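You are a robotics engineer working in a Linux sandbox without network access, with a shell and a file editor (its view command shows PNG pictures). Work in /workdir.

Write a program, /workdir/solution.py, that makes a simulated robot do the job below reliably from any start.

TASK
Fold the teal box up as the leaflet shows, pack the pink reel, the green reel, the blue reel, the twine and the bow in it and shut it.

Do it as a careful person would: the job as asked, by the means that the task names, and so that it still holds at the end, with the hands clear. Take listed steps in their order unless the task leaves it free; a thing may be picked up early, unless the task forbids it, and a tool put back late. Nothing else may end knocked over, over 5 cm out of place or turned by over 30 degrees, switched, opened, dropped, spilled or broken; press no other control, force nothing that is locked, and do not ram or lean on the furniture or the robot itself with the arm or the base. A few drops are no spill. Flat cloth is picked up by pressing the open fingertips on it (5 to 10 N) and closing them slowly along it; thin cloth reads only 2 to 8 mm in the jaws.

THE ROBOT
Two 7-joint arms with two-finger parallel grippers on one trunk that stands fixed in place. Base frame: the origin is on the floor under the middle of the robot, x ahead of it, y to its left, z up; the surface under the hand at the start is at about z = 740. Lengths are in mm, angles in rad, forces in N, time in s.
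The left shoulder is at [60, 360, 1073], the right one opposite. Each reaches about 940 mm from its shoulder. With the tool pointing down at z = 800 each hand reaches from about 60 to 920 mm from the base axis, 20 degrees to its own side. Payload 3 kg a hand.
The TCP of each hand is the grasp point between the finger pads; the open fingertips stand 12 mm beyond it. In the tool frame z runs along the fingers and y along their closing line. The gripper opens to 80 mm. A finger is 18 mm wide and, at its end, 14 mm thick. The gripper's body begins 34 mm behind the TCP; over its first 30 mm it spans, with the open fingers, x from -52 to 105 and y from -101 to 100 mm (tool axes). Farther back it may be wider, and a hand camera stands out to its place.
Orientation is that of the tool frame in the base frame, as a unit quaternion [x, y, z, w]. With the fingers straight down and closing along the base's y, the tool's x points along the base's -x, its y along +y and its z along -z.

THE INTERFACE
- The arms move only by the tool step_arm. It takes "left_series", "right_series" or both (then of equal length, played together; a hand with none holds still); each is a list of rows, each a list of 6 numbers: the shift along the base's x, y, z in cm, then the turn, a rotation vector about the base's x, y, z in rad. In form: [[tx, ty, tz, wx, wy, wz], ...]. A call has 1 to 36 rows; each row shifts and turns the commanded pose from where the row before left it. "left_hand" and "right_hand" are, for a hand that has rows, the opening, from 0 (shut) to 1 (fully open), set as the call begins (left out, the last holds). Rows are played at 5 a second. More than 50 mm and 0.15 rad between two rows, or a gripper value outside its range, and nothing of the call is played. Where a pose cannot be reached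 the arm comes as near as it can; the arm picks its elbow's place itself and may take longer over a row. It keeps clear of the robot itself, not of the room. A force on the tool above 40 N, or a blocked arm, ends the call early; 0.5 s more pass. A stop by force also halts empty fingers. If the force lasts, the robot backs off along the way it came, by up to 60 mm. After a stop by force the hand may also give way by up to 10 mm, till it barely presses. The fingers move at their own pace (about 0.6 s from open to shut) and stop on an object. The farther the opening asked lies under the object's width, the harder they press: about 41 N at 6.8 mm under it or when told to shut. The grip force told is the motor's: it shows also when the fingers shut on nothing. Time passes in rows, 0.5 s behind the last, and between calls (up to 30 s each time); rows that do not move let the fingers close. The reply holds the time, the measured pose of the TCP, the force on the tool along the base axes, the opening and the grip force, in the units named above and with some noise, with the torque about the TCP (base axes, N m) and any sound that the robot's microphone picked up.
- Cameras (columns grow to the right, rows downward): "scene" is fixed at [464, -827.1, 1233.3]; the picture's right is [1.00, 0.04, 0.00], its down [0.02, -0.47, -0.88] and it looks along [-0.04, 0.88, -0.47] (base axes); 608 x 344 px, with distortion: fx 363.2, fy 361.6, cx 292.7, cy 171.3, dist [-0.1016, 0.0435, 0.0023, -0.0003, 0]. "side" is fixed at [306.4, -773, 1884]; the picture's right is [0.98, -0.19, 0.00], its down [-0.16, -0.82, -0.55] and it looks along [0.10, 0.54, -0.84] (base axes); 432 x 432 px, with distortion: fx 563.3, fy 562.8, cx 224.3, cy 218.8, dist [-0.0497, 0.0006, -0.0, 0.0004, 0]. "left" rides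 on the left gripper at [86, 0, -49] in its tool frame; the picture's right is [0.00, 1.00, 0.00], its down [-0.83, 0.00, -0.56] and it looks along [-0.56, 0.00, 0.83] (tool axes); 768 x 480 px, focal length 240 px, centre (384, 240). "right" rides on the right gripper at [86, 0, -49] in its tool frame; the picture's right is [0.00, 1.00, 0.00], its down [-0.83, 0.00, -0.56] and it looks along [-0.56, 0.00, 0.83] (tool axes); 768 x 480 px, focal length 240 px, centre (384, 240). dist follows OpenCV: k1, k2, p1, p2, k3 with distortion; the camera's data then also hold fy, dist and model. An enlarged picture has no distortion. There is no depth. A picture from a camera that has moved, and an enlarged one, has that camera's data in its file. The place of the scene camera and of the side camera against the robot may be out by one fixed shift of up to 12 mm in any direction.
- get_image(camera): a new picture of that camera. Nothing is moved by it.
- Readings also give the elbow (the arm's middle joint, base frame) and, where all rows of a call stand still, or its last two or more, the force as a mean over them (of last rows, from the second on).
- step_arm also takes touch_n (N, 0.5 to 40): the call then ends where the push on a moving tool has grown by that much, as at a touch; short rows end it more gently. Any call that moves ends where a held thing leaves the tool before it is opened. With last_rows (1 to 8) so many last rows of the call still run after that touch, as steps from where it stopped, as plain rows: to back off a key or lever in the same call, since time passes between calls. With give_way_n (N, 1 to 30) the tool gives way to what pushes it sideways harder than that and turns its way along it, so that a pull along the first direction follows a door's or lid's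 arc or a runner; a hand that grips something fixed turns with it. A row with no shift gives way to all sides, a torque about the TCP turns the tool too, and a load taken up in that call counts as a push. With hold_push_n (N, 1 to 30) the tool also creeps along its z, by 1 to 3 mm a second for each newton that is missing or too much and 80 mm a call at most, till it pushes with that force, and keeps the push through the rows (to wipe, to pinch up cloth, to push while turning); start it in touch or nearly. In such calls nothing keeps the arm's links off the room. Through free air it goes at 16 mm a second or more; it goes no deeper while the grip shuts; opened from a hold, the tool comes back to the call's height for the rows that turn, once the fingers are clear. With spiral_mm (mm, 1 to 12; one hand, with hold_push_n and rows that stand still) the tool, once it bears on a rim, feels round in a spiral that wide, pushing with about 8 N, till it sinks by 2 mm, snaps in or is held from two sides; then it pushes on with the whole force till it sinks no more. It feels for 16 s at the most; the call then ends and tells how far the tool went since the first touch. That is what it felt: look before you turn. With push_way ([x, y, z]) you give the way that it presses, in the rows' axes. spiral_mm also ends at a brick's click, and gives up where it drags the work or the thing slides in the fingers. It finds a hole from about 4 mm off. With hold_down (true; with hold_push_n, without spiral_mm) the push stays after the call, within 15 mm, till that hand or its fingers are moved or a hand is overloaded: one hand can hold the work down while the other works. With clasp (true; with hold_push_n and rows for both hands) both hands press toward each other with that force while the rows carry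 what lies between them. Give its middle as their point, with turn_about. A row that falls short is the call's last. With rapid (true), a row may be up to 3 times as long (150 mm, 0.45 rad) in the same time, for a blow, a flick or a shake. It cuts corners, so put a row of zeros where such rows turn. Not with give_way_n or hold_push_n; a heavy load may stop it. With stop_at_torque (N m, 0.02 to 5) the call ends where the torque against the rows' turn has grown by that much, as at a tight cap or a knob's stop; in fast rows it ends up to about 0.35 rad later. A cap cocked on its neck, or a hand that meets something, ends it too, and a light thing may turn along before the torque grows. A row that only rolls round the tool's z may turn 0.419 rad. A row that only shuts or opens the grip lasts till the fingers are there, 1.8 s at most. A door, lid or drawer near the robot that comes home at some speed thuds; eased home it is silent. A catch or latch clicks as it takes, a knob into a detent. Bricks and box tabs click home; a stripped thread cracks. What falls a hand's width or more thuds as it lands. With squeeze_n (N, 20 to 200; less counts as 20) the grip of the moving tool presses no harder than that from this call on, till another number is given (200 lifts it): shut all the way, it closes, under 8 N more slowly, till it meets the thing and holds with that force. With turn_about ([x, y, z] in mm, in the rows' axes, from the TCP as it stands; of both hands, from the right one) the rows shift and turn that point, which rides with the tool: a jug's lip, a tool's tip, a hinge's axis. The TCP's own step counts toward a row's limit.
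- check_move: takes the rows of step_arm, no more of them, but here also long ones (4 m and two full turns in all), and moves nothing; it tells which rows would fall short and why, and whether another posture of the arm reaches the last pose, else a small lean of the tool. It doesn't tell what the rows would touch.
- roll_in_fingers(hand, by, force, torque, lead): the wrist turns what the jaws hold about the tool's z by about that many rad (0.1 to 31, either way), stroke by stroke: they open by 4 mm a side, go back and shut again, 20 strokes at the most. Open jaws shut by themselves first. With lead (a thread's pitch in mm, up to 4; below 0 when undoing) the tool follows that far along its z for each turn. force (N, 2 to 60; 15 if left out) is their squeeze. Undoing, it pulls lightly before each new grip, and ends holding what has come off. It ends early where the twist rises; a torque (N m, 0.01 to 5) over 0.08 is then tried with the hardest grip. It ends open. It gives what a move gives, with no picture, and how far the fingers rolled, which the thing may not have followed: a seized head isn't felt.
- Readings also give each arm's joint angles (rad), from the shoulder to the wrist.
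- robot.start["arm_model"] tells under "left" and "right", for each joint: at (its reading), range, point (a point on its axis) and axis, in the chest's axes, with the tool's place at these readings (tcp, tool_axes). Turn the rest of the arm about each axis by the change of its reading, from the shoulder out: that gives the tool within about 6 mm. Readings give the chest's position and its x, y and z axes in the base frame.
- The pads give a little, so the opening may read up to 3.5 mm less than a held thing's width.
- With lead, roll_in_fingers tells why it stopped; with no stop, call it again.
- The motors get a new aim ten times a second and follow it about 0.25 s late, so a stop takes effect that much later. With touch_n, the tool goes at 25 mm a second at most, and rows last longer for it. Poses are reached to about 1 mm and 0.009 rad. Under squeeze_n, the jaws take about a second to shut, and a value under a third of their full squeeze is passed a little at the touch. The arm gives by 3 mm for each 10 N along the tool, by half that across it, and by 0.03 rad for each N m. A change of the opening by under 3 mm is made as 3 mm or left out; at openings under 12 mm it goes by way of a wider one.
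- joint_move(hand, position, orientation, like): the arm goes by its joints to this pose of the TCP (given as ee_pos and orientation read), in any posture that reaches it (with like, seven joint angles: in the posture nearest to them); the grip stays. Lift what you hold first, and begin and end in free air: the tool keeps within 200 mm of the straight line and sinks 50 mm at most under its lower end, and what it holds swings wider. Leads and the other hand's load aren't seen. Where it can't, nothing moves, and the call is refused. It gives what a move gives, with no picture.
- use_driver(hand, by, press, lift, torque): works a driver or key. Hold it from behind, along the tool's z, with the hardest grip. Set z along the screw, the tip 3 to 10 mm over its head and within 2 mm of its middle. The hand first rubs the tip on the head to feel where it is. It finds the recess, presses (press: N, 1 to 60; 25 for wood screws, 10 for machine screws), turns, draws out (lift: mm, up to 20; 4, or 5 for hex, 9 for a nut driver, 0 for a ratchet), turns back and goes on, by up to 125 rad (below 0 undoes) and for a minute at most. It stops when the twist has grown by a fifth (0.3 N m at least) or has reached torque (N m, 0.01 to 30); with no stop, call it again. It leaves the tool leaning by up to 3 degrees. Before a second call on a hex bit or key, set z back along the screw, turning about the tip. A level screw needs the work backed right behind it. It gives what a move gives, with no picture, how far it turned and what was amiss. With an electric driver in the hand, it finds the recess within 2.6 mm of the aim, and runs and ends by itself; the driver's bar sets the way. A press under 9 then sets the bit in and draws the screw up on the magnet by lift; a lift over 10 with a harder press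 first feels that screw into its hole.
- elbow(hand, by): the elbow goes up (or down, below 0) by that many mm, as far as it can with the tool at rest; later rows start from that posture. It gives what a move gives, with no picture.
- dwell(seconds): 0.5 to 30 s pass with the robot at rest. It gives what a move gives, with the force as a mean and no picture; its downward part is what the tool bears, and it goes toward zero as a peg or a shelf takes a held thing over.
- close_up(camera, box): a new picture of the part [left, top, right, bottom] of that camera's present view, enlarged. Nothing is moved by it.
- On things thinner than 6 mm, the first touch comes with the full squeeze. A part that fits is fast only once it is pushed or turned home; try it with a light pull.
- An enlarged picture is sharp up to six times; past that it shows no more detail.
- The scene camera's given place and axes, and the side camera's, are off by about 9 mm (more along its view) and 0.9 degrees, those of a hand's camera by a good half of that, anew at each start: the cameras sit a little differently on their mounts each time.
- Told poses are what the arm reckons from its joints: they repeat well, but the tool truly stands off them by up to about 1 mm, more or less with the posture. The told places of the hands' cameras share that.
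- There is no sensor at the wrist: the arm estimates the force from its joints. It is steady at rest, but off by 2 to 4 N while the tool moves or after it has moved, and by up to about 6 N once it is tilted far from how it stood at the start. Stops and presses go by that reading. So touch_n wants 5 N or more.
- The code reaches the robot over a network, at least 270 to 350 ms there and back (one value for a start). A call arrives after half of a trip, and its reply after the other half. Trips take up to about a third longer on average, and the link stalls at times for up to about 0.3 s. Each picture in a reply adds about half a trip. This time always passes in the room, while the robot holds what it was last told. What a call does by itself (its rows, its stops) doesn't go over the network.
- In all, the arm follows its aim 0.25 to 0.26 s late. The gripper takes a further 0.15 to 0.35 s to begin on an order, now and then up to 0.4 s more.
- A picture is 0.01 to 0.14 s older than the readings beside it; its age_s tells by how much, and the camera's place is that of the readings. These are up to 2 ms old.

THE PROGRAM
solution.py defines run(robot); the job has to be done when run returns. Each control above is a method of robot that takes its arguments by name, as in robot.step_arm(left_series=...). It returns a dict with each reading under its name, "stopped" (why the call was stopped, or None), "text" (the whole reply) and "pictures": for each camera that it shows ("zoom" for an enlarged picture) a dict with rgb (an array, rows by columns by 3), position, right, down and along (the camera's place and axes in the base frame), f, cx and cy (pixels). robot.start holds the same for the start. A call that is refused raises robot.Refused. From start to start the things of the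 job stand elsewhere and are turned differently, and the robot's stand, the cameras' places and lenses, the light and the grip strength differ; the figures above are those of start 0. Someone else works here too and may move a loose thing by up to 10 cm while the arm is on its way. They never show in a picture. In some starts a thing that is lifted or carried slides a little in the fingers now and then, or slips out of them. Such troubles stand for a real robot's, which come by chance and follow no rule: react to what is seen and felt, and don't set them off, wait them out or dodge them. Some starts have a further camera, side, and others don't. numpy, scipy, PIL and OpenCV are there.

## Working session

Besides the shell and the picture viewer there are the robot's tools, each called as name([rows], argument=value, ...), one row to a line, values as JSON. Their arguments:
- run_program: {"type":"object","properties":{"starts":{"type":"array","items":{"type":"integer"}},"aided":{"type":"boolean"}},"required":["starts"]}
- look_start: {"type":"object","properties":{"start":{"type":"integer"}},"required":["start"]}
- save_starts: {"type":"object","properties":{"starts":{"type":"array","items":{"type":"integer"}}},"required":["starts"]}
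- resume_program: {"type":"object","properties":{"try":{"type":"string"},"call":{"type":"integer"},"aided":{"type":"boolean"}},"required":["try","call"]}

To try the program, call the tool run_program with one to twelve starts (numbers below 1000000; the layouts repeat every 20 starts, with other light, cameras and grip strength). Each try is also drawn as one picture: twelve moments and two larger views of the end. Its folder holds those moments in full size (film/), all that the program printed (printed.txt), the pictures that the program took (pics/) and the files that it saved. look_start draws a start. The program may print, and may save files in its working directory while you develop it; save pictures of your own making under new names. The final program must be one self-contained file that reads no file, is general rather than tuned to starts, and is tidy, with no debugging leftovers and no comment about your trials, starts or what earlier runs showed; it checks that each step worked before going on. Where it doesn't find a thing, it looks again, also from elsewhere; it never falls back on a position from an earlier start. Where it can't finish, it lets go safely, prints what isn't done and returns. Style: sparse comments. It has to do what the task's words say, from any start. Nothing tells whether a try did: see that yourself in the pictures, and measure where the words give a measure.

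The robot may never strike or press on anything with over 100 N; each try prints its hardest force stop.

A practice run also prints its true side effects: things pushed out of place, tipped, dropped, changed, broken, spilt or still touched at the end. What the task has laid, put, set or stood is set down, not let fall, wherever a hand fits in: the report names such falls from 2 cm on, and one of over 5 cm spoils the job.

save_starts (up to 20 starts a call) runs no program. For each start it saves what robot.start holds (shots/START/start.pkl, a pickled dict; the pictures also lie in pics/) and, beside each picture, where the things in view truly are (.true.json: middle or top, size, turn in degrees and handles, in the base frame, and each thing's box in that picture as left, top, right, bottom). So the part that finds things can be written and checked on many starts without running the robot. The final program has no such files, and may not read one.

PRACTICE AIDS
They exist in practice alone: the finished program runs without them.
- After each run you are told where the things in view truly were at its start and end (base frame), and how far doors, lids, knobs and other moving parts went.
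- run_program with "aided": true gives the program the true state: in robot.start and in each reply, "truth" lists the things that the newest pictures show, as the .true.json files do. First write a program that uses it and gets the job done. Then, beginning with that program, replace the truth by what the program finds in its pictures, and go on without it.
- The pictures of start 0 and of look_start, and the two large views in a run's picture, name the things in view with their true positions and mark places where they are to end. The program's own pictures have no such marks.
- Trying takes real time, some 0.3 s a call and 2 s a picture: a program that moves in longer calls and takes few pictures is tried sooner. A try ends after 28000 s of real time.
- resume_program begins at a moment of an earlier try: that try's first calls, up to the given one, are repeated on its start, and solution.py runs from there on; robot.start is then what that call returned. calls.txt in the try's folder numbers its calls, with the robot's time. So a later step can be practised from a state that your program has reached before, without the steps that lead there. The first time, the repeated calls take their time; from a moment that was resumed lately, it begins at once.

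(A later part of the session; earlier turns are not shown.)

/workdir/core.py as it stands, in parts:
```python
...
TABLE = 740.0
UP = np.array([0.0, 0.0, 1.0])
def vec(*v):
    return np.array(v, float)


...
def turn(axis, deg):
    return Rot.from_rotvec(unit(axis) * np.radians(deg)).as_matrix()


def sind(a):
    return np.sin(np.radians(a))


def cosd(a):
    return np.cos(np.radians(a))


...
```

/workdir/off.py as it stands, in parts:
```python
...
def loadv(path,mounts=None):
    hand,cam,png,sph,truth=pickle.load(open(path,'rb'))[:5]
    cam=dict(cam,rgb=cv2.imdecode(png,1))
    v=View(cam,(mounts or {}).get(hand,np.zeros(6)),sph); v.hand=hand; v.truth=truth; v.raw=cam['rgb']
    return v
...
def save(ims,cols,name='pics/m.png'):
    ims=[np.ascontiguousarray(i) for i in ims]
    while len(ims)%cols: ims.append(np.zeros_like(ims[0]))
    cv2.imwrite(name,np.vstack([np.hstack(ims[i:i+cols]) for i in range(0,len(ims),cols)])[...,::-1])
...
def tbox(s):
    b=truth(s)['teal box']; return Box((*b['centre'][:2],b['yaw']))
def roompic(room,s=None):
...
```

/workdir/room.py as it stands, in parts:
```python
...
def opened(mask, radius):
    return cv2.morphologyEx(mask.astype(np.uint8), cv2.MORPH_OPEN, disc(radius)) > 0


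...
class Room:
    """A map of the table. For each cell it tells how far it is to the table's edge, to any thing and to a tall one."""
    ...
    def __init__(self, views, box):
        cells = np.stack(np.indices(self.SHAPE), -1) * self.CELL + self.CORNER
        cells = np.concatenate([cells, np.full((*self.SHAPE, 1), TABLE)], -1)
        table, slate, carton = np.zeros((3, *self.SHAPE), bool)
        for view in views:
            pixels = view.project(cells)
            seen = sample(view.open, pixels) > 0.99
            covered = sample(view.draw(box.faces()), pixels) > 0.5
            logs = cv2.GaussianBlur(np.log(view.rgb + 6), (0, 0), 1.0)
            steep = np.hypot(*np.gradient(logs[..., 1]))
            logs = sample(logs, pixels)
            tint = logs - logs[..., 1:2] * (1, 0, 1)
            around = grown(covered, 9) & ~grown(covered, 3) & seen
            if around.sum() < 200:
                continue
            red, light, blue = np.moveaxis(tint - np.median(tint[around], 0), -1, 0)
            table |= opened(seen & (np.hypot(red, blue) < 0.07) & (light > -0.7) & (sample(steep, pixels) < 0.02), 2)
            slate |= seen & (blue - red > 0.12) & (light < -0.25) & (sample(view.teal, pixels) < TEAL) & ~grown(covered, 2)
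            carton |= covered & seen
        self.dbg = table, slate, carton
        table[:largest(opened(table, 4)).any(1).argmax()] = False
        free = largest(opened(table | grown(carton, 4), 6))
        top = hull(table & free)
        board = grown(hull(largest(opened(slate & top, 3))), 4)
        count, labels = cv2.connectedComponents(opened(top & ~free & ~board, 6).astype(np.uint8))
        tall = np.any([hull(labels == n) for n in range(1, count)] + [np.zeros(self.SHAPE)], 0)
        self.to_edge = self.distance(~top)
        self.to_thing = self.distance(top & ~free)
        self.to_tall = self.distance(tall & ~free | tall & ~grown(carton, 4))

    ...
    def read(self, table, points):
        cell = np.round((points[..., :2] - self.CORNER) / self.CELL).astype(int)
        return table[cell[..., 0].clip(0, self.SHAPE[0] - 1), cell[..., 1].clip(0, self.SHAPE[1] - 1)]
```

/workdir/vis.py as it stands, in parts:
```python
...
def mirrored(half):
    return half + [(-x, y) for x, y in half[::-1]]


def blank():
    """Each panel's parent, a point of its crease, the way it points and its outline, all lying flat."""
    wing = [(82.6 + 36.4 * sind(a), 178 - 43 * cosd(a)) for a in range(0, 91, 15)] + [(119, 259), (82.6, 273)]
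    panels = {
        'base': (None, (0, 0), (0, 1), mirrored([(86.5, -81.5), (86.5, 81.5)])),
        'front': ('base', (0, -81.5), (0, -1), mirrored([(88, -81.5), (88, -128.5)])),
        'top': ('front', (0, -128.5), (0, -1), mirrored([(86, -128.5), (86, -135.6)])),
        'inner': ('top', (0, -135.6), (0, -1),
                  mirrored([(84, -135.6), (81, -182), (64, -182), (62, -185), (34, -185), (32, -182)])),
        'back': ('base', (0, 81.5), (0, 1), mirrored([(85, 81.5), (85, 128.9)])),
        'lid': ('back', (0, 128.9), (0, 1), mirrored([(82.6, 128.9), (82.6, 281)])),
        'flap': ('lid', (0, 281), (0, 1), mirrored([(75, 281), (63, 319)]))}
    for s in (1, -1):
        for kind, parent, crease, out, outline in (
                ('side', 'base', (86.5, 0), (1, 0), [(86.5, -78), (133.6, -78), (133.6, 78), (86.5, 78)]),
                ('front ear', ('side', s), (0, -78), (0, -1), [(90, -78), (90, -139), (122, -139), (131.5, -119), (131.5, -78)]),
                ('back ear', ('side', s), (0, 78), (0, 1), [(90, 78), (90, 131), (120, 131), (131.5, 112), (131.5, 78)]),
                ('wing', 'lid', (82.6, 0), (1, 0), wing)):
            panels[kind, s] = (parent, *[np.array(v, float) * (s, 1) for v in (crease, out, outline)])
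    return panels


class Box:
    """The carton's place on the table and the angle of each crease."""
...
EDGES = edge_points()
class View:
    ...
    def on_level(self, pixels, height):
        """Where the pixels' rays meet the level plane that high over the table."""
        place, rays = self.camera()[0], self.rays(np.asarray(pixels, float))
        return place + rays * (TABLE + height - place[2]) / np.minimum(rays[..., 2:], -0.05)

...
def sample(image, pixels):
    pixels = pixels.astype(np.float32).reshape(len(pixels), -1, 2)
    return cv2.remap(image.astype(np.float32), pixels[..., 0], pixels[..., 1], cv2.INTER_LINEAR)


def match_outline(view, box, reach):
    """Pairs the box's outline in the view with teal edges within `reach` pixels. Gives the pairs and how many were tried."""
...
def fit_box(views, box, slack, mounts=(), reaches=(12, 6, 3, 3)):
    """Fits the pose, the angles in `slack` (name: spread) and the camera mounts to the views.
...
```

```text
[ 536.4 -191.8  147.3] 0.96 128

start 47: the program ran to its end; ended at 36 s after 15 calls; force stops 0; side effects: none; picture: runs/061_start47/film.png
truly, at the start (base frame, mm): teal box middle [539.0, -32.0, 741.0], turned -163.0 degrees; pink reel middle [584.0, 337.0, 757.0], turned -158.0 degrees; teal box inside top [540.0, -34.0, 743.0], turned -163.0 degrees; green reel middle [674.0, 328.0, 757.0], turned -158.0 degrees; blue reel middle [616.0, 259.0, 757.0], turned -158.0 degrees; twine middle [706.0, 250.0, 757.0], turned -158.0 degrees; bow middle [648.0, 181.0, 757.0], turned -158.0 degrees; teal box right side middle [434.0, -65.0, 741.0], turned to 0.0 degrees (shut 90.0, open 0.0); teal box right front ear middle [402.0, 37.0, 741.0], turned to -0.0 degrees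 (shut 90.0, open 0.0); teal box front wall middle [508.0, 68.0, 741.0], turned to -0.0 degrees (shut 90.0, open 0.0); teal box right back ear middle [466.0, -165.0, 741.0], turned to 0.0 degrees (shut 90.0, open 0.0); teal box back wall middle [571.0, -132.0, 741.0], turned to -0.0 degrees (shut 90.0, open 0.0); teal box wall top middle [500.0, 94.0, 741.0], turned to -0.0 degrees (shut 90.0, open 0.0); teal box inner wall middle [492.0, 119.0, 741.0], turned to 0.0 degrees (shut 90.0, open 0.0); teal box left side middle [645.0, 1.0, 741.0], turned to 0.0 degrees (shut 90.0, open 0.0); teal box left front ear middle [612.0, 103.0, 741.0], turned to -0.0 degrees (shut 90.0, open 0.0)
truly, at the end (base frame, mm): teal box middle [539.0, -32.0, 741.0], turned -163.0 degrees; pink reel middle [584.0, 337.0, 757.0], turned -158.0 degrees; teal box inside top [540.0, -34.0, 743.0], turned -163.0 degrees; green reel middle [674.0, 328.0, 757.0], turned -158.0 degrees; blue reel middle [616.0, 259.0, 757.0], turned -158.0 degrees; twine middle [706.0, 250.0, 757.0], turned -158.0 degrees; bow middle [648.0, 181.0, 757.0], turned -158.0 degrees; yellow t-shirt middle [602.0, 559.0, 770.0], its own corners (two of the hem, then the upper outer ends) [[571.0, 546.0, 751.0], [596.0, 542.0, 741.0], [661.0, 474.0, 741.0], [578.0, 659.0, 742.0]], the middle of its top edge [647.0, 576.0, 742.0], 22% lying open; teal box right lid wing middle [507.0, -261.0, 741.0], turned to 0.0 degrees (shut 90.0, open 0.0); teal box lid flap middle [630.0, -319.0, 741.0], turned to 0.0 degrees (shut 90.0, open 0.0); teal box right back ear middle [466.0, -165.0, 741.0], turned to 0.0 degrees (shut 90.0, open 0.0)
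truly, parts that move: teal box right side turns from 90 (shut) to 0 (open) degrees: 0 at the start, 0 to 0 on the way, 0 at the end; teal box right front ear turns from 90 (shut) to 0 (open) degrees: -0 at the start, -0 to -0 on the way, -0 at the end; teal box front wall turns from 90 (shut) to 0 (open) degrees: -0 at the start, -0 to -0 on the way, -0 at the end; teal box right back ear turns from 90 (shut) to 0 (open) degrees: 0 at the start, 0 to 0 on the way, 0 at the end; teal box back wall turns from 90 (shut) to 0 (open) degrees: -0 at the start, -0 to -0 on the way, -0 at the end; teal box wall top turns from 90 (shut) to 0 (open) degrees: -0 at the start, -0 to -0 on the way, -0 at the end; teal box inner wall turns from 90 (shut) to 0 (open) degrees: 0 at the start, 0 to 0 on the way, 0 at the end; teal box left side turns from 90 (shut) to 0 (open) degrees: 0 at the start, 0 to 0 on the way, 0 at the end
[538.7 -33.4 197.6] 0.96 139

start 48: the program ran to its end; ended at 35 s after 15 calls; force stops 0; side effects: none; picture: runs/061_start48/film.png
truly, at the start (base frame, mm): teal box middle [421.0, -28.0, 741.0], turned -175.0 degrees; pink reel middle [501.0, 297.0, 757.0], turned 95.0 degrees; teal box inside top [421.0, -29.0, 743.0], turned -175.0 degrees; green reel middle [466.0, 214.0, 757.0], turned 95.0 degrees; blue reel middle [417.0, 290.0, 757.0], turned 95.0 degrees; twine middle [383.0, 206.0, 757.0], turned 95.0 degrees; bow middle [334.0, 282.0, 757.0], turned 95.0 degrees; teal box left front ear middle [521.0, 88.0, 741.0], turned to -0.0 degrees (shut 90.0, open 0.0); teal box left side middle [530.0, -19.0, 741.0], turned to 0.0 degrees (shut 90.0, open 0.0); teal box front wall middle [412.0, 77.0, 741.0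], turned to -0.0 degrees (shut 90.0, open 0.0); teal box wall top middle [410.0, 104.0, 741.0], turned to -0.0 degrees (shut 90.0, open 0.0); gift wrap work board middle [421.0, 250.0, 744.0], turned 95.0 degrees; teal box inner wall middle [407.0, 130.0, 741.0], turned to 0.0 degrees (shut 90.0, open 0.0); teal box left back ear middle [539.0, -123.0, 741.0], turned to 0.0 degrees (shut 90.0, open 0.0); teal box back wall middle [429.0, -133.0, 741.0], turned to -0.0 degrees (shut 90.0, open 0.0); teal box right front ear middle [302.0, 70.0, 741.0], turned to -0.0 degrees (shut 90.0, open 0.0)
truly, at the end (base frame, mm): teal box middle [421.0, -28.0, 741.0], turned -175.0 degrees; pink reel middle [501.0, 297.0, 757.0], turned 95.0 degrees; teal box inside top [421.0, -29.0, 743.0], turned -175.0 degrees; green reel middle [466.0, 214.0, 757.0], turned 95.0 degrees; blue reel middle [417.0, 290.0, 757.0], turned 95.0 degrees; twine middle [383.0, 206.0, 757.0], turned 95.0 degrees; bow middle [334.0, 282.0, 757.0], turned 95.0 degrees; teal box lid flap middle [445.0, -328.0, 741.0], turned to 0.0 degrees (shut 90.0, open 0.0); yellow t-shirt middle [502.0, 609.0, 770.0], its own corners (two of the hem, then the upper outer ends) [[471.0, 596.0, 751.0], [496.0, 592.0, 741.0], [561.0, 524.0, 741.0], [478.0, 709.0, 742.0]], the middle of its top edge [547.0, 626.0, 742.0], 22% lying open; gift wrap work board middle [421.0, 250.0, 744.0], turned 95.0 degrees; teal box right lid wing middle [338.0, -244.0, 741.0], turned to 0.0 degrees (shut 90.0, open 0.0); teal box lid middle [437.0, -232.0, 741.0], turned to 0.0 degrees (shut 90.0, open 0.0); teal box left lid wing middle [537.0, -227.0, 741.0], turned to 0.0 degrees (shut 90.0, open 0.0)
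truly, parts that move: teal box left front ear turns from 90 (shut) to 0 (open) degrees: -0 at the start, -0 to -0 on the way, -0 at the end; teal box left side turns from 90 (shut) to 0 (open) degrees: 0 at the start, 0 to 0 on the way, 0 at the end; teal box front wall turns from 90 (shut) to 0 (open) degrees: -0 at the start, -0 to -0 on the way, -0 at the end; teal box wall top turns from 90 (shut) to 0 (open) degrees: -0 at the start, -0 to -0 on the way, -0 at the end; teal box inner wall turns from 90 (shut) to 0 (open) degrees: 0 at the start, 0 to 0 on the way, 0 at the end; teal box left back ear turns from 90 (shut) to 0 (open) degrees: 0 at the start, 0 to 0 on the way, 0 at the end; teal box back wall turns from 90 (shut) to 0 (open) degrees: -0 at the start, -0 to -0 on the way, -0 at the end; teal box right front ear turns from 90 (shut) to 0 (open) degrees: -0 at the start, -0 to -0 on the way, -0 at the end
[421.1 -29.8 184.6] 0.98 163

start 51: the program ran to its end; ended at 36 s after 15 calls; force stops 0; side effects: none; picture: runs/061_start51/film.png
truly, at the start (base frame, mm): teal box middle [591.0, -224.0, 741.0], turned 178.0 degrees; pink reel middle [423.0, 232.0, 757.0], turned -162.0 degrees; teal box inside top [590.0, -226.0, 743.0], turned 178.0 degrees; green reel middle [512.0, 216.0, 757.0], turned -162.0 degrees; blue reel middle [449.0, 152.0, 757.0], turned -162.0 degrees; twine middle [538.0, 136.0, 757.0], turned -162.0 degrees; bow middle [475.0, 72.0, 757.0], turned -162.0 degrees; gift wrap work board middle [487.0, 164.0, 744.0], turned -162.0 degrees; teal box right front ear middle [484.0, -114.0, 741.0], turned to -0.0 degrees (shut 90.0, open 0.0); teal box right side middle [480.0, -221.0, 741.0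], turned to 0.0 degrees (shut 90.0, open 0.0); teal box front wall middle [594.0, -119.0, 741.0], turned to -0.0 degrees (shut 90.0, open 0.0); teal box wall top middle [594.0, -92.0, 741.0], turned to -0.0 degrees (shut 90.0, open 0.0); teal box inner wall middle [595.0, -66.0, 741.0], turned to 0.0 degrees (shut 90.0, open 0.0); teal box right back ear middle [478.0, -326.0, 741.0], turned to 0.0 degrees (shut 90.0, open 0.0); teal box back wall middle [588.0, -330.0, 741.0], turned to -0.0 degrees (shut 90.0, open 0.0); teal box left front ear middle [704.0, -120.0, 741.0], turned to -0.0 degrees (shut 90.0, open 0.0)
truly, at the end (base frame, mm): teal box middle [591.0, -224.0, 741.0], turned 178.0 degrees; pink reel middle [423.0, 232.0, 757.0], turned -162.0 degrees; teal box inside top [590.0, -226.0, 743.0], turned 178.0 degrees; green reel middle [512.0, 216.0, 757.0], turned -162.0 degrees; blue reel middle [449.0, 152.0, 757.0], turned -162.0 degrees; twine middle [538.0, 136.0, 757.0], turned -162.0 degrees; bow middle [475.0, 72.0, 757.0], turned -162.0 degrees; teal box right lid wing middle [485.0, -430.0, 741.0], turned to 0.0 degrees (shut 90.0, open 0.0); teal box right back ear middle [478.0, -326.0, 741.0], turned to 0.0 degrees (shut 90.0, open 0.0); yellow t-shirt middle [601.0, 509.0, 770.0], its own corners (two of the hem, then the upper outer ends) [[571.0, 497.0, 751.0], [596.0, 492.0, 741.0], [661.0, 424.0, 741.0], [578.0, 610.0, 742.0]], the middle of its top edge [647.0, 527.0, 742.0], 22% lying open; teal box lid middle [585.0, -430.0, 741.0], turned to 0.0 degrees (shut 90.0, open 0.0); teal box lid flap middle [582.0, -525.0, 741.0], turned to 0.0 degrees (shut 90.0, open 0.0); teal box back wall middle [588.0, -330.0, 741.0], turned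 to -0.0 degrees (shut 90.0, open 0.0); teal box right side middle [480.0, -221.0, 741.0], turned to 0.0 degrees (shut 90.0, open 0.0); gift wrap work board middle [487.0, 164.0, 744.0], turned -162.0 degrees
truly, parts that move: teal box right front ear turns from 90 (shut) to 0 (open) degrees: -0 at the start, -0 to -0 on the way, -0 at the end; teal box right side turns from 90 (shut) to 0 (open) degrees: 0 at the start, 0 to 0 on the way, 0 at the end; teal box front wall turns from 90 (shut) to 0 (open) degrees: -0 at the start, -0 to -0 on the way, -0 at the end; teal box wall top turns from 90 (shut) to 0 (open) degrees: -0 at the start, -0 to -0 on the way, -0 at the end; teal box inner wall turns from 90 (shut) to 0 (open) degrees: 0 at the start, 0 to 0 on the way, 0 at the end; teal box right back ear turns from 90 (shut) to 0 (open) degrees: 0 at the start, 0 to 0 on the way, 0 at the end; teal box back wall turns from 90 (shut) to 0 (open) degrees: -0 at the start, -0 to -0 on the way, -0 at the end; teal box left front ear turns from 90 (shut) to 0 (open) degrees: -0 at the start, -0 to -0 on the way, -0 at the end
[ 590.5 -225.9  178.5] 0.98 152

start 52: the program ran to its end; ended at 36 s after 15 calls; force stops 0; side effects: none; picture: runs/061_start52/film.png
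truly, at the start (base frame, mm): teal box middle [465.0, -273.0, 741.0], turned -168.0 degrees; pink reel middle [545.0, 33.0, 757.0], turned -50.0 degrees; teal box inside top [466.0, -275.0, 743.0], turned -168.0 degrees; green reel middle [527.0, 121.0, 757.0], turned -50.0 degrees; blue reel middle [610.0, 86.0, 757.0], turned -50.0 degrees; twine middle [592.0, 175.0, 757.0], turned -50.0 degrees; bow middle [675.0, 140.0, 757.0], turned -50.0 degrees; teal box left side middle [573.0, -250.0, 741.0], turned to 0.0 degrees (shut 90.0, open 0.0); box leaflet middle [773.0, -290.0, 873.0], turned -97.0 degrees; teal box left back ear middle [595.0, -352.0, 741.0], turned to 0.0 degrees (shut 90.0, open 0.0); teal box left front ear middle [550.0, -145.0, 741.0], turned to -0.0 degrees (shut 90.0, open 0.0); teal box back wall middle [488.0, -376.0, 741.0], turned to -0.0 degrees (shut 90.0, open 0.0); teal box front wall middle [443.0, -170.0, 741.0], turned to -0.0 degrees (shut 90.0, open 0.0); gift wrap work board middle [585.0, 117.0, 744.0], turned -50.0 degrees; teal box wall top middle [437.0, -144.0, 741.0], turned to -0.0 degrees (shut 90.0, open 0.0); teal box inner wall middle [432.0, -118.0, 741.0], turned to 0.0 degrees (shut 90.0, open 0.0)
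truly, at the end (base frame, mm): teal box middle [465.0, -273.0, 741.0], turned -168.0 degrees; pink reel middle [545.0, 33.0, 757.0], turned -50.0 degrees; teal box inside top [466.0, -275.0, 743.0], turned -168.0 degrees; green reel middle [527.0, 121.0, 757.0], turned -50.0 degrees; blue reel middle [610.0, 86.0, 757.0], turned -50.0 degrees; twine middle [592.0, 175.0, 757.0], turned -50.0 degrees; bow middle [675.0, 140.0, 757.0], turned -50.0 degrees; yellow t-shirt middle [501.0, 459.0, 770.0], its own corners (two of the hem, then the upper outer ends) [[471.0, 447.0, 751.0], [496.0, 442.0, 741.0], [561.0, 374.0, 741.0], [478.0, 560.0, 742.0]], the middle of its top edge [547.0, 477.0, 742.0], 22% lying open; teal box right back ear middle [380.0, -399.0, 741.0], turned to 0.0 degrees (shut 90.0, open 0.0); teal box right lid wing middle [412.0, -498.0, 741.0], turned to 0.0 degrees (shut 90.0, open 0.0); teal box back wall middle [488.0, -376.0, 741.0], turned to -0.0 degrees (shut 90.0, open 0.0); teal box lid middle [509.0, -474.0, 741.0], turned to 0.0 degrees (shut 90.0, open 0.0); teal box right side middle [358.0, -297.0, 741.0], turned to 0.0 degrees (shut 90.0, open 0.0); teal box lid flap middle [529.0, -567.0, 741.0], turned to 0.0 degrees (shut 90.0, open 0.0); teal box left lid wing middle [607.0, -456.0, 741.0], turned to 0.0 degrees (shut 90.0, open 0.0); teal box left back ear middle [595.0, -352.0, 741.0], turned to 0.0 degrees (shut 90.0, open 0.0)
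truly, parts that move: teal box left side turns from 90 (shut) to 0 (open) degrees: 0 at the start, 0 to 0 on the way, 0 at the end; teal box left back ear turns from 90 (shut) to 0 (open) degrees: 0 at the start, 0 to 0 on the way, 0 at the end; teal box left front ear turns from 90 (shut) to 0 (open) degrees: -0 at the start, -0 to -0 on the way, -0 at the end; teal box back wall turns from 90 (shut) to 0 (open) degrees: -0 at the start, -0 to -0 on the way, -0 at the end; teal box front wall turns from 90 (shut) to 0 (open) degrees: -0 at the start, -0 to -0 on the way, -0 at the end; teal box wall top turns from 90 (shut) to 0 (open) degrees: -0 at the start, -0 to -0 on the way, -0 at the end; teal box inner wall turns from 90 (shut) to 0 (open) degrees: 0 at the start, 0 to 0 on the way, 0 at the end; teal box right front ear turns from 90 (shut) to 0 (open) degrees: -0 at the start, -0 to -0 on the way, -0 at the end
[ 466.1 -274.8  192.5] 0.97 105

start 54: the program ran to its end; ended at 37 s after 15 calls; force stops 0; side effects: none; picture: runs/061_start54/film.png
truly, at the start (base frame, mm): teal box middle [537.0, -229.0, 741.0], turned 143.0 degrees; pink reel middle [498.0, 235.0, 757.0], turned 119.0 degrees; teal box inside top [536.0, -230.0, 743.0], turned 143.0 degrees; green reel middle [500.0, 144.0, 757.0], turned 119.0 degrees; blue reel middle [425.0, 194.0, 757.0], turned 119.0 degrees; twine middle [426.0, 104.0, 757.0], turned 119.0 degrees; bow middle [351.0, 154.0, 757.0], turned 119.0 degrees; teal box front wall middle [600.0, -145.0, 741.0], turned to -0.0 degrees (shut 90.0, open 0.0); teal box wall top middle [617.0, -124.0, 741.0], turned to -0.0 degrees (shut 90.0, open 0.0); teal box right side middle [449.0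, -163.0, 741.0], turned to 0.0 degrees (shut 90.0, open 0.0); teal box right front ear middle [514.0, -77.0, 741.0], turned to -0.0 degrees (shut 90.0, open 0.0); teal box inner wall middle [633.0, -103.0, 741.0], turned to 0.0 degrees (shut 90.0, open 0.0); teal box left side middle [625.0, -296.0, 741.0], turned to 0.0 degrees (shut 90.0, open 0.0); teal box left front ear middle [689.0, -210.0, 741.0], turned to -0.0 degrees (shut 90.0, open 0.0); teal box back wall middle [473.0, -313.0, 741.0], turned to -0.0 degrees (shut 90.0, open 0.0); gift wrap work board middle [444.0, 159.0, 744.0], turned 119.0 degrees
truly, at the end (base frame, mm): teal box middle [537.0, -229.0, 741.0], turned 143.0 degrees; pink reel middle [498.0, 235.0, 757.0], turned 119.0 degrees; teal box inside top [536.0, -230.0, 743.0], turned 143.0 degrees; green reel middle [500.0, 144.0, 757.0], turned 119.0 degrees; blue reel middle [425.0, 194.0, 757.0], turned 119.0 degrees; twine middle [426.0, 104.0, 757.0], turned 119.0 degrees; bow middle [351.0, 154.0, 757.0], turned 119.0 degrees; teal box lid middle [413.0, -393.0, 741.0], turned to 0.0 degrees (shut 90.0, open 0.0); teal box lid flap middle [355.0, -469.0, 741.0], turned to 0.0 degrees (shut 90.0, open 0.0); teal box left lid wing middle [491.0, -456.0, 741.0], turned to 0.0 degrees (shut 90.0, open 0.0); yellow t-shirt middle [551.0, 509.0, 770.0], its own corners (two of the hem, then the upper outer ends) [[521.0, 497.0, 751.0], [546.0, 492.0, 741.0], [611.0, 424.0, 741.0], [528.0, 610.0, 742.0]], the middle of its top edge [597.0, 527.0, 742.0], 22% lying open; teal box right lid wing middle [331.0, -335.0, 741.0], turned to 0.0 degrees (shut 90.0, open 0.0); teal box back wall middle [473.0, -313.0, 741.0], turned to -0.0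 degrees (shut 90.0, open 0.0); teal box left back ear middle [561.0, -379.0, 741.0], turned to 0.0 degrees (shut 90.0, open 0.0); teal box right back ear middle [386.0, -246.0, 741.0], turned to 0.0 degrees (shut 90.0, open 0.0); teal box left side middle [625.0, -296.0, 741.0], turned to 0.0 degrees (shut 90.0, open 0.0)
truly, parts that move: teal box front wall turns from 90 (shut) to 0 (open) degrees: -0 at the start, -0 to -0 on the way, -0 at the end; teal box wall top turns from 90 (shut) to 0 (open) degrees: -0 at the start, -0 to -0 on the way, -0 at the end; teal box right side turns from 90 (shut) to 0 (open) degrees: 0 at the start, 0 to 0 on the way, 0 at the end; teal box right front ear turns from 90 (shut) to 0 (open) degrees: -0 at the start, -0 to -0 on the way, -0 at the end; teal box inner wall turns from 90 (shut) to 0 (open) degrees: 0 at the start, 0 to 0 on the way, 0 at the end; teal box left side turns from 90 (shut) to 0 (open) degrees: 0 at the start, 0 to 0 on the way, 0 at the end; teal box left front ear turns from 90 (shut) to 0 (open) degrees: -0 at the start, -0 to -0 on the way, -0 at the end; teal box back wall turns from 90 (shut) to 0 (open) degrees: -0 at the start, -0 to -0 on the way, -0 at the end
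[ 535.8 -230.9  143. ] 0.96 114

start 56: the program ran to its end; ended at 38 s after 16 calls; force stops 0; side effects: none; picture: runs/061_start56/film.png
truly, at the start (base frame, mm): teal box middle [442.0, -223.0, 741.0], turned 179.0 degrees; pink reel middle [466.0, 34.0, 757.0], turned -77.0 degrees; teal box inside top [442.0, -224.0, 743.0], turned 179.0 degrees; green reel middle [489.0, 121.0, 757.0], turned -77.0 degrees; blue reel middle [548.0, 53.0, 757.0], turned -77.0 degrees; twine middle [571.0, 141.0, 757.0], turned -77.0 degrees; bow middle [630.0, 73.0, 757.0], turned -77.0 degrees; teal box back wall middle [440.0, -328.0, 741.0], turned to -0.0 degrees (shut 90.0, open 0.0); teal box left back ear middle [550.0, -330.0, 741.0], turned to 0.0 degrees (shut 90.0, open 0.0); teal box left side middle [553.0, -225.0, 741.0], turned to 0.0 degrees (shut 90.0, open 0.0); box leaflet middle [752.0, -292.0, 873.0], turned -90.0 degrees; teal box lid middle [438.0, -428.0, 741.0], turned to 0.0 degrees (shut 90.0, open 0.0); teal box left lid wing middle [538.0, -433.0, 741.0], turned to 0.0 degrees (shut 90.0, open 0.0); teal box right back ear middle [330.0, -325.0, 741.0], turned to 0.0 degrees (shut 90.0, open 0.0); gift wrap work board middle [539.0, 92.0, 744.0], turned -77.0 degrees; teal box right side middle [332.0, -220.0, 741.0], turned to 0.0 degrees (shut 90.0, open 0.0)
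truly, at the end (base frame, mm): teal box middle [442.0, -223.0, 741.0], turned 179.0 degrees; pink reel middle [466.0, 34.0, 757.0], turned -77.0 degrees; teal box inside top [442.0, -224.0, 743.0], turned 179.0 degrees; green reel middle [489.0, 121.0, 757.0], turned -77.0 degrees; blue reel middle [548.0, 53.0, 757.0], turned -77.0 degrees; twine middle [571.0, 141.0, 757.0], turned -77.0 degrees; bow middle [630.0, 73.0, 757.0], turned -77.0 degrees; teal box lid middle [438.0, -428.0, 741.0], turned to 0.0 degrees (shut 90.0, open 0.0); yellow t-shirt middle [551.0, 459.0, 770.0], its own corners (two of the hem, then the upper outer ends) [[521.0, 447.0, 751.0], [546.0, 442.0, 741.0], [611.0, 374.0, 741.0], [528.0, 560.0, 742.0]], the middle of its top edge [597.0, 477.0, 742.0], 22% lying open; teal box right lid wing middle [338.0, -429.0, 741.0], turned to 0.0 degrees (shut 90.0, open 0.0); teal box lid flap middle [436.0, -523.0, 741.0], turned to 0.0 degrees (shut 90.0, open 0.0); teal box back wall middle [440.0, -328.0, 741.0], turned to -0.0 degrees (shut 90.0, open 0.0); teal box right back ear middle [330.0, -325.0, 741.0], turned to 0.0 degrees (shut 90.0, open 0.0); teal box left lid wing middle [538.0, -433.0, 741.0], turned to 0.0 degrees (shut 90.0, open 0.0); teal box left back ear middle [550.0, -330.0, 741.0], turned to 0.0 degrees (shut 90.0, open 0.0); teal box right side middle [332.0, -220.0, 741.0], turned to 0.0 degrees (shut 90.0, open 0.0)
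truly, parts that move: teal box back wall turns from 90 (shut) to 0 (open) degrees: -0 at the start, -0 to -0 on the way, -0 at the end; teal box left back ear turns from 90 (shut) to 0 (open) degrees: 0 at the start, 0 to 0 on the way, 0 at the end; teal box left side turns from 90 (shut) to 0 (open) degrees: 0 at the start, 0 to 0 on the way, 0 at the end; teal box lid turns from 90 (shut) to 0 (open) degrees: 0 at the start, 0 to 0 on the way, 0 at the end; teal box left lid wing turns from 90 (shut) to 0 (open) degrees: 0 at the start, 0 to 0 on the way, 0 at the end; teal box right back ear turns from 90 (shut) to 0 (open) degrees: 0 at the start, 0 to 0 on the way, 0 at the end; teal box right side turns from 90 (shut) to 0 (open) degrees: 0 at the start, 0 to 0 on the way, 0 at the end; teal box right front ear turns from 90 (shut) to 0 (open) degrees: -0 at the start, -0 to -0 on the way, -0 at the end
[ 443.7 -223.9  178.8] 0.96 107

start 57: the program ran to its end; ended at 37 s after 15 calls; force stops 0; side effects: none; picture: runs/061_start57/film.png
truly, at the start (base frame, mm): teal box middle [420.0, -117.0, 741.0], turned 176.0 degrees; pink reel middle [501.0, 191.0, 757.0], turned -78.0 degrees; teal box inside top [419.0, -119.0, 743.0], turned 176.0 degrees; green reel middle [526.0, 278.0, 757.0], turned -78.0 degrees; blue reel middle [583.0, 208.0, 757.0], turned -78.0 degrees; twine middle [608.0, 295.0, 757.0], turned -78.0 degrees; bow middle [666.0, 225.0, 757.0], turned -78.0 degrees; box leaflet middle [674.0, -229.0, 873.0], turned -88.0 degrees; teal box left side middle [529.0, -125.0, 741.0], turned to 0.0 degrees (shut 90.0, open 0.0); teal box left back ear middle [522.0, -229.0, 741.0], turned to 0.0 degrees (shut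 90.0, open 0.0); teal box left front ear middle [537.0, -18.0, 741.0], turned to -0.0 degrees (shut 90.0, open 0.0); gift wrap work board middle [575.0, 247.0, 744.0], turned -78.0 degrees; teal box left lid wing middle [505.0, -332.0, 741.0], turned to 0.0 degrees (shut 90.0, open 0.0); teal box back wall middle [412.0, -222.0, 741.0], turned to -0.0 degrees (shut 90.0, open 0.0); yellow t-shirt middle [502.0, 559.0, 770.0], its own corners (two of the hem, then the upper outer ends) [[471.0, 546.0, 751.0], [496.0, 542.0, 741.0], [561.0, 474.0, 741.0], [478.0, 659.0, 742.0]], the middle of its top edge [547.0, 576.0, 742.0], 22% lying open; teal box front wall middle [427.0, -12.0, 741.0], turned to -0.0 degrees (shut 90.0, open 0.0)
truly, at the end (base frame, mm): teal box middle [420.0, -117.0, 741.0], turned 176.0 degrees; pink reel middle [501.0, 191.0, 757.0], turned -78.0 degrees; teal box inside top [419.0, -119.0, 743.0], turned 176.0 degrees; green reel middle [526.0, 278.0, 757.0], turned -78.0 degrees; blue reel middle [583.0, 208.0, 757.0], turned -78.0 degrees; twine middle [608.0, 295.0, 757.0], turned -78.0 degrees; bow middle [666.0, 225.0, 757.0], turned -78.0 degrees; teal box lid flap middle [399.0, -417.0, 741.0], turned to 0.0 degrees (shut 90.0, open 0.0); yellow t-shirt middle [502.0, 559.0, 770.0], its own corners (two of the hem, then the upper outer ends) [[471.0, 546.0, 751.0], [496.0, 542.0, 741.0], [561.0, 474.0, 741.0], [478.0, 659.0, 742.0]], the middle of its top edge [547.0, 576.0, 742.0], 22% lying open; teal box lid middle [406.0, -322.0, 741.0], turned to 0.0 degrees (shut 90.0, open 0.0); teal box left lid wing middle [505.0, -332.0, 741.0], turned to 0.0 degrees (shut 90.0, open 0.0); teal box right lid wing middle [305.0, -318.0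, 741.0], turned to 0.0 degrees (shut 90.0, open 0.0); teal box back wall middle [412.0, -222.0, 741.0], turned to -0.0 degrees (shut 90.0, open 0.0); teal box left back ear middle [522.0, -229.0, 741.0], turned to 0.0 degrees (shut 90.0, open 0.0); teal box right back ear middle [303.0, -214.0, 741.0], turned to 0.0 degrees (shut 90.0, open 0.0); box leaflet middle [674.0, -229.0, 873.0], turned -88.0 degrees
truly, parts that move: teal box left side turns from 90 (shut) to 0 (open) degrees: 0 at the start, 0 to 0 on the way, 0 at the end; teal box left back ear turns from 90 (shut) to 0 (open) degrees: 0 at the start, 0 to 0 on the way, 0 at the end; teal box left front ear turns from 90 (shut) to 0 (open) degrees: -0 at the start, -0 to -0 on the way, -0 at the end; teal box left lid wing turns from 90 (shut) to 0 (open) degrees: 0 at the start, 0 to 0 on the way, 0 at the end; teal box back wall turns from 90 (shut) to 0 (open) degrees: -0 at the start, -0 to -0 on the way, -0 at the end; teal box front wall turns from 90 (shut) to 0 (open) degrees: -0 at the start, -0 to -0 on the way, -0 at the end; teal box right back ear turns from 90 (shut) to 0 (open) degrees: 0 at the start, 0 to 0 on the way, 0 at the end; teal box right side turns from 90 (shut) to 0 (open) degrees: 0 at the start, 0 to 0 on the way, 0 at the end
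[ 419.7 -119.   176.2] 0.98 124

start 58: the program ran to its end; ended at 37 s after 16 calls; force stops 0; side effects: none; picture: runs/061_start58/film.png
truly, at the start (base frame, mm): teal box middle [565.0, -206.0, 741.0], turned -171.0 degrees; pink reel middle [714.0, 194.0, 757.0], turned 122.0 degrees; teal box inside top [565.0, -208.0, 743.0], turned -171.0 degrees; green reel middle [722.0, 104.0, 757.0], turned 122.0 degrees; blue reel middle [643.0, 149.0, 757.0], turned 122.0 degrees; twine middle [651.0, 59.0, 757.0], turned 122.0 degrees; bow middle [572.0, 104.0, 757.0], turned 122.0 degrees; teal box back wall middle [580.0, -310.0, 741.0], turned to -0.0 degrees (shut 90.0, open 0.0); teal box left side middle [673.0, -190.0, 741.0], turned to 0.0 degrees (shut 90.0, open 0.0); teal box right side middle [456.0, -223.0, 741.0], turned to 0.0 degrees (shut 90.0, open 0.0); teal box front wall middle [549.0, -102.0, 741.0], turned to -0.0 degrees (shut 90.0, open 0.0); teal box left back ear middle [689.0, -293.0, 741.0], turned to 0.0 degrees (shut 90.0, open 0.0); teal box right back ear middle [472.0, -326.0, 741.0], turned to 0.0 degrees (shut 90.0, open 0.0); teal box wall top middle [545.0, -76.0, 741.0], turned to -0.0 degrees (shut 90.0, open 0.0); teal box left front ear middle [657.0, -84.0, 741.0], turned to -0.0 degrees (shut 90.0, open 0.0); box leaflet middle [822.0, -312.0, 873.0], turned -86.0 degrees
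truly, at the end (base frame, mm): teal box middle [565.0, -206.0, 741.0], turned -171.0 degrees; pink reel middle [714.0, 194.0, 757.0], turned 122.0 degrees; teal box inside top [565.0, -208.0, 743.0], turned -171.0 degrees; green reel middle [722.0, 104.0, 757.0], turned 122.0 degrees; blue reel middle [643.0, 149.0, 757.0], turned 122.0 degrees; twine middle [651.0, 59.0, 757.0], turned 122.0 degrees; bow middle [572.0, 104.0, 757.0], turned 122.0 degrees; teal box right lid wing middle [497.0, -427.0, 741.0], turned to 0.0 degrees (shut 90.0, open 0.0); teal box right back ear middle [472.0, -326.0, 741.0], turned to 0.0 degrees (shut 90.0, open 0.0); yellow t-shirt middle [601.0, 459.0, 770.0], its own corners (two of the hem, then the upper outer ends) [[571.0, 447.0, 751.0], [596.0, 442.0, 741.0], [661.0, 374.0, 741.0], [578.0, 560.0, 742.0]], the middle of its top edge [647.0, 477.0, 742.0], 22% lying open; teal box lid middle [595.0, -409.0, 741.0], turned to 0.0 degrees (shut 90.0, open 0.0); teal box right side middle [456.0, -223.0, 741.0], turned to 0.0 degrees (shut 90.0, open 0.0); teal box back wall middle [580.0, -310.0, 741.0], turned to -0.0 degrees (shut 90.0, open 0.0); teal box lid flap middle [610.0, -504.0, 741.0], turned to 0.0 degrees (shut 90.0, open 0.0)
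truly, parts that move: teal box back wall turns from 90 (shut) to 0 (open) degrees: -0 at the start, -0 to -0 on the way, -0 at the end; teal box left side turns from 90 (shut) to 0 (open) degrees: 0 at the start, 0 to 0 on the way, 0 at the end; teal box right side turns from 90 (shut) to 0 (open) degrees: 0 at the start, 0 to 0 on the way, 0 at the end; teal box front wall turns from 90 (shut) to 0 (open) degrees: -0 at the start, -0 to -0 on the way, -0 at the end; teal box left back ear turns from 90 (shut) to 0 (open) degrees: 0 at the start, 0 to 0 on the way, 0 at the end; teal box right back ear turns from 90 (shut) to 0 (open) degrees: 0 at the start, 0 to 0 on the way, 0 at the end; teal box wall top turns from 90 (shut) to 0 (open) degrees: -0 at the start, -0 to -0 on the way, -0 at the end; teal box left front ear turns from 90 (shut) to 0 (open) degrees: -0 at the start, -0 to -0 on the way, -0 at the end
[ 565.5 -207.8  188.4] 0.95 148

start 59: the program ran to its end; ended at 37 s after 15 calls; force stops 0; side effects: none; picture: runs/061_start59/film.png
truly, at the start (base frame, mm): teal box middle [437.0, -295.0, 741.0], turned 166.0 degrees; pink reel middle [330.0, 28.0, 757.0], turned -109.0 degrees; teal box inside top [436.0, -297.0, 743.0], turned 166.0 degrees; green reel middle [395.0, 90.0, 757.0], turned -109.0 degrees; blue reel middle [409.0, 1.0, 757.0], turned -109.0 degrees; twine middle [475.0, 64.0, 757.0], turned -109.0 degrees; bow middle [489.0, -26.0, 757.0], turned -109.0 degrees; teal box front wall middle [462.0, -193.0, 741.0], turned to -0.0 degrees (shut 90.0, open 0.0); teal box left front ear middle [569.0, -217.0, 741.0], turned to -0.0 degrees (shut 90.0, open 0.0); teal box wall top middle [468.0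, -167.0, 741.0], turned to -0.0 degrees (shut 90.0, open 0.0); teal box left side middle [544.0, -321.0, 741.0], turned to 0.0 degrees (shut 90.0, open 0.0); teal box inner wall middle [474.0, -141.0, 741.0], turned to 0.0 degrees (shut 90.0, open 0.0); box leaflet middle [743.0, -363.0, 873.0], turned -99.0 degrees; teal box right front ear middle [355.0, -165.0, 741.0], turned to -0.0 degrees (shut 90.0, open 0.0); teal box right side middle [330.0, -269.0, 741.0], turned to 0.0 degrees (shut 90.0, open 0.0); teal box back wall middle [412.0, -398.0, 741.0], turned to -0.0 degrees (shut 90.0, open 0.0)
truly, at the end (base frame, mm): teal box middle [437.0, -295.0, 741.0], turned 166.0 degrees; pink reel middle [330.0, 28.0, 757.0], turned -109.0 degrees; teal box inside top [436.0, -297.0, 743.0], turned 166.0 degrees; green reel middle [395.0, 90.0, 757.0], turned -109.0 degrees; blue reel middle [409.0, 1.0, 757.0], turned -109.0 degrees; twine middle [475.0, 64.0, 757.0], turned -109.0 degrees; bow middle [489.0, -26.0, 757.0], turned -109.0 degrees; yellow t-shirt middle [501.0, 409.0, 770.0], its own corners (two of the hem, then the upper outer ends) [[471.0, 397.0, 751.0], [496.0, 392.0, 741.0], [561.0, 324.0, 741.0], [478.0, 510.0, 742.0]], the middle of its top edge [547.0, 427.0, 742.0], 22% lying open; teal box back wall middle [412.0, -398.0, 741.0], turned to -0.0 degrees (shut 90.0, open 0.0); teal box lid middle [388.0, -495.0, 741.0], turned to 0.0 degrees (shut 90.0, open 0.0); teal box right back ear middle [305.0, -371.0, 741.0], turned to 0.0 degrees (shut 90.0, open 0.0); teal box right lid wing middle [290.0, -474.0, 741.0], turned to 0.0 degrees (shut 90.0, open 0.0); teal box left back ear middle [519.0, -423.0, 741.0], turned to 0.0 degrees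 (shut 90.0, open 0.0); teal box left lid wing middle [484.0, -521.0, 741.0], turned to 0.0 degrees (shut 90.0, open 0.0); teal box lid flap middle [365.0, -587.0, 741.0], turned to 0.0 degrees (shut 90.0, open 0.0); teal box right side middle [330.0, -269.0, 741.0], turned to 0.0 degrees (shut 90.0, open 0.0)
truly, parts that move: teal box front wall turns from 90 (shut) to 0 (open) degrees: -0 at the start, -0 to -0 on the way, -0 at the end; teal box left front ear turns from 90 (shut) to 0 (open) degrees: -0 at the start, -0 to -0 on the way, -0 at the end; teal box wall top turns from 90 (shut) to 0 (open) degrees: -0 at the start, -0 to -0 on the way, -0 at the end; teal box left side turns from 90 (shut) to 0 (open) degrees: 0 at the start, 0 to 0 on the way, 0 at the end; teal box inner wall turns from 90 (shut) to 0 (open) degrees: 0 at the start, 0 to 0 on the way, 0 at the end; teal box right front ear turns from 90 (shut) to 0 (open) degrees: -0 at the start, -0 to -0 on the way, -0 at the end; teal box right side turns from 90 (shut) to 0 (open) degrees: 0 at the start, 0 to 0 on the way, 0 at the end; teal box back wall turns from 90 (shut) to 0 (open) degrees: -0 at the start, -0 to -0 on the way, -0 at the end
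[ 436.5 -297.1  166.4] 0.94 108
```

```bash
cd /workdir && cat >> off.py <<'EOF'
SURV={s:f'runs/061_start{s}' for s in (40,43,44,47,48,51,52,54,56,57,58,59)}; SURV.update({21:'runs/060_start21',26:'runs/060_start26'})
def survey(s):
    mounts={h:np.zeros(6) for h in (L,R)}
    vs=[loadv(f,mounts) for f in sorted(glob.glob(SURV[s]+'/v00[0-5].pkl'))]
    box,q=fit_box(vs,tbox(s),{},list(mounts.values()),(14,10,6,3,3))
    return vs,box,q,mounts
EOF
cat > t2.py <<'EOF'
exec(open('off.py').read())
import collections
ims=[]; res=collections.defaultdict(list); names=list(Box.PANELS); D=[]
for s in SURV:
    vs,box,q,m=survey(s); tb=tbox(s)
    d=turn(UP,box.pose[2])[:2,:2].T@(box.pose[:2]-tb.pose[:2]); D.append(d)
    for v in vs:
        (owner,pts,pix,nrm),_=match_outline(v,box,3)
        for o,p,u in zip(owner,pts,pix):
            w=v.on_level(u,p[2]+1.5); loc=turn(UP,box.pose[2]).T@(w-vec(*box.pose[:2],TABLE))
            k=np.argmin(np.linalg.norm(EDGES[1][:,:2]-p[:2],axis=1)+1000*(EDGES[0]!=o)); out=EDGES[3][k]
            res[names[o],tuple(out[:2].round(1)),p[2]>0].append((loc-p)[:2]@out[:2])
    ims.append(roompic(Room(vs,box),s)); cv2.putText(ims[-1],str(s),(3,15),0,.6,(0,255,255),2)
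print(np.mean(D,0),np.std(D,0))
for k in sorted({k[:2] for k in res},key=str):
    a,b=res[k+(True,)],res[k+(False,)]
    if len(a)+len(b)>150: print(k[0],[float(x) for x in k[1]],'top',len(a),np.median(a).round(1) if a else '','| low',len(b),np.median(b).round(1) if b else '')
save(ims,5)
EOF
python3 t2.py
```

```text
[-0.08  1.72] [0.72 0.43]
flap [-1.0, 0.3] top 428 1.6 | low 84 1.5
flap [0.0, 1.0] top 1641 -0.3 | low 0 
flap [1.0, 0.3] top 382 1.8 | low 88 1.7
inner [-0.0, -1.0] top 1644 -0.1 | low 383 -0.3
inner [-1.0, -0.1] top 395 -0.4 | low 145 -0.2
inner [1.0, -0.1] top 407 -0.3 | low 240 -0.5
lid [0.0, 1.0] top 150 0.0 | low 9 0.3
('back ear', -1) [-0.9, 0.5] top 209 0.2 | low 27 0.3
('back ear', -1) [-1.0, 0.0] top 417 -0.3 | low 66 0.2
('back ear', -1) [0.0, 1.0] top 179 -0.1 | low 54 0.2
('back ear', 1) [-0.0, 1.0] top 144 -0.2 | low 50 0.1
('back ear', 1) [0.9, 0.5] top 185 0.4 | low 60 0.3
('back ear', 1) [1.0, -0.0] top 325 -0.1 | low 168 -0.1
('front ear', -1) [-0.0, -1.0] top 236 0.4 | low 115 0.4
('front ear', -1) [-0.9, -0.4] top 202 -0.1 | low 3 -0.5
('front ear', -1) [-1.0, -0.0] top 413 -0.1 | low 72 -0.1
('front ear', 1) [0.0, -1.0] top 282 0.7 | low 118 0.5
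('front ear', 1) [0.9, -0.4] top 179 0.2 | low 60 -0.0
('front ear', 1) [1.0, 0.0] top 349 -0.0 | low 203 -0.1
('side', -1) [-1.0, -0.0] top 2010 -0.4 | low 266 -0.1
('side', 1) [1.0, 0.0] top 1605 -0.2 | low 866 -0.3
('wing', -1) [-0.4, 0.9] top 499 0.1 | low 0 
('wing', -1) [-1.0, -0.0] top 806 1.4 | low 285 1.4
('wing', 1) [0.4, 0.9] top 480 0.2 | low 14 0.5
('wing', 1) [1.0, 0.0] top 762 1.6 | low 344 1.6
```

View /workdir/pics/m.png

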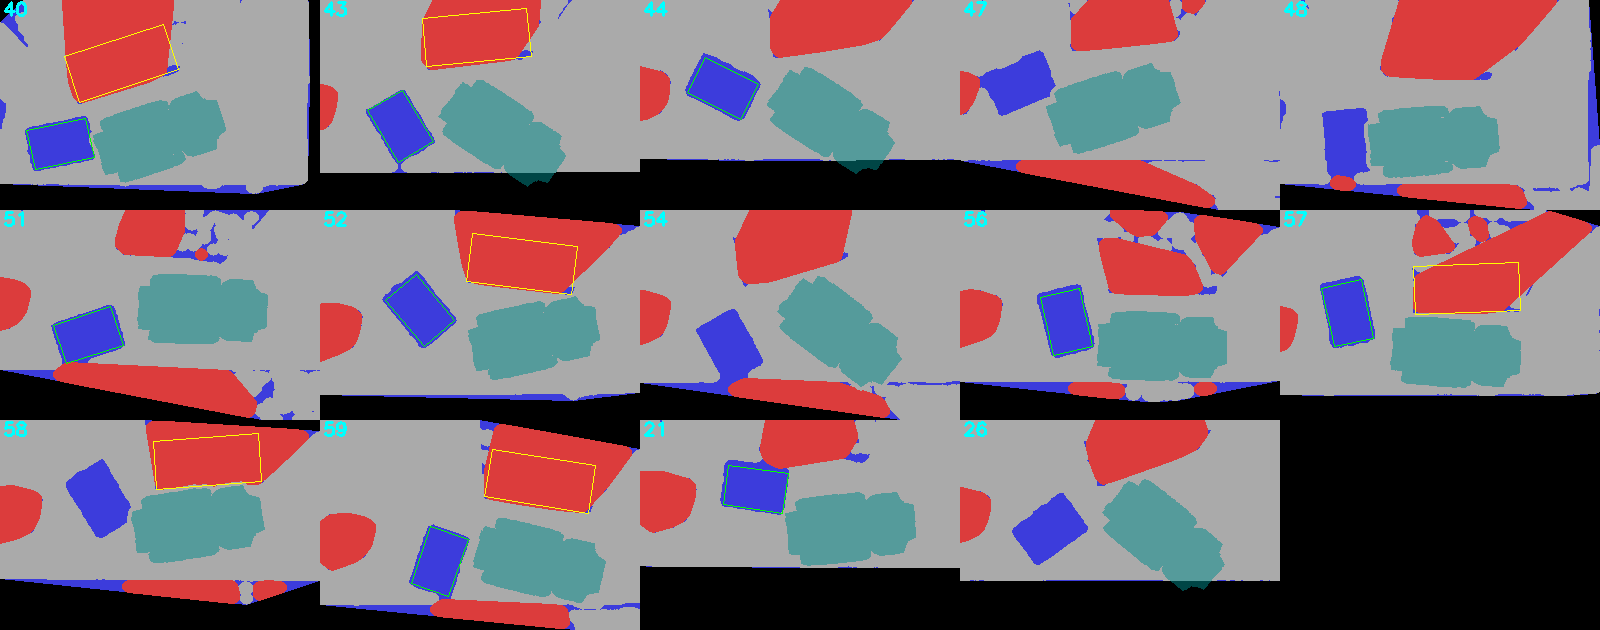

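```bash
cd /workdir && python3 - <<'EOF'
s=open('vis.py').read()
s=s.replace("wing = [(82.6 + 36.4 * sind(a), 178 - 43 * cosd(a)) for a in range(0, 91, 15)] + [(119, 259), (82.6, 273)]","wing = [(82.6 + 38 * sind(a), 179.7 - 43 * cosd(a)) for a in range(0, 91, 15)] + [(120.6, 260.3), (82.6, 274.8)]")
s=s.replace("mirrored([(84, -135.6), (81, -182), (64, -182), (62, -185), (34, -185), (32, -182)])","mirrored([(83.7, -135.6), (80.7, -180.2), (64, -180.2), (62, -183.2), (34, -183.2), (32, -180.2)])")
s=s.replace("(82.6, 128.9), (82.6, 281)","(82.6, 128.9), (82.6, 282.5)").replace("(0, 281), (0, 1), mirrored([(75, 281), (63, 319)])","(0, 282.5), (0, 1), mirrored([(76.8, 282.5), (64.8, 320.4)])")
s=s.replace("(90, -139), (122, -139), (131.5, -119)","(90, -137.8), (122, -137.8), (131.5, -117.3)").replace("(90, 131), (120, 131), (131.5, 112)","(90, 132.6), (120, 132.6), (131.5, 114)").replace("(133.6, -78), (133.6, 78)","(133.4, -78), (133.4, 78)")
open('vis.py','w').write(s)
s=open('room.py').read()
s=s.replace("table, slate, carton = np.zeros((3, *self.SHAPE), bool)","slate, carton = np.zeros((2, *self.SHAPE), bool)\n        votes = np.zeros(self.SHAPE)")
s=s.replace("            table |= opened(seen & (np.hypot(red, blue) < 0.07) & (light > -0.7) & (sample(steep, pixels) < 0.02), 2)\n",
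"""            plain = opened((np.hypot(red, blue) < 0.09) & (light > -0.7) & (sample(steep, pixels) < 0.02), 2)
            votes += seen * np.where(plain, 1, -1.8)
""")
s=s.replace("        self.dbg","        table = votes > 0\n        self.dbg")
open('room.py','w').write(s)
EOF
cat > t2.py <<'EOF'
exec(open('off.py').read())
ims=[]; D=[]; C={}
for s in SURV:
    vs,box,q,m=survey(s); tb=tbox(s)
    d=turn(UP,box.pose[2])[:2,:2].T@(box.pose[:2]-tb.pose[:2]); D.append([*d,q])
    room=Room(vs,box); C[s]=(room.__dict__,box.pose,m)
    ims.append(roompic(room,s)); cv2.putText(ims[-1],str(s),(3,15),0,.6,(0,255,255),2)
print(np.mean(D,0),np.std(D,0)); pickle.dump(C,open('rooms.pkl','wb'))
save(ims,5)
EOF
python3 t2.py
```

```text
[-0.    0.06  0.98] [0.76 0.43 0.01]
```

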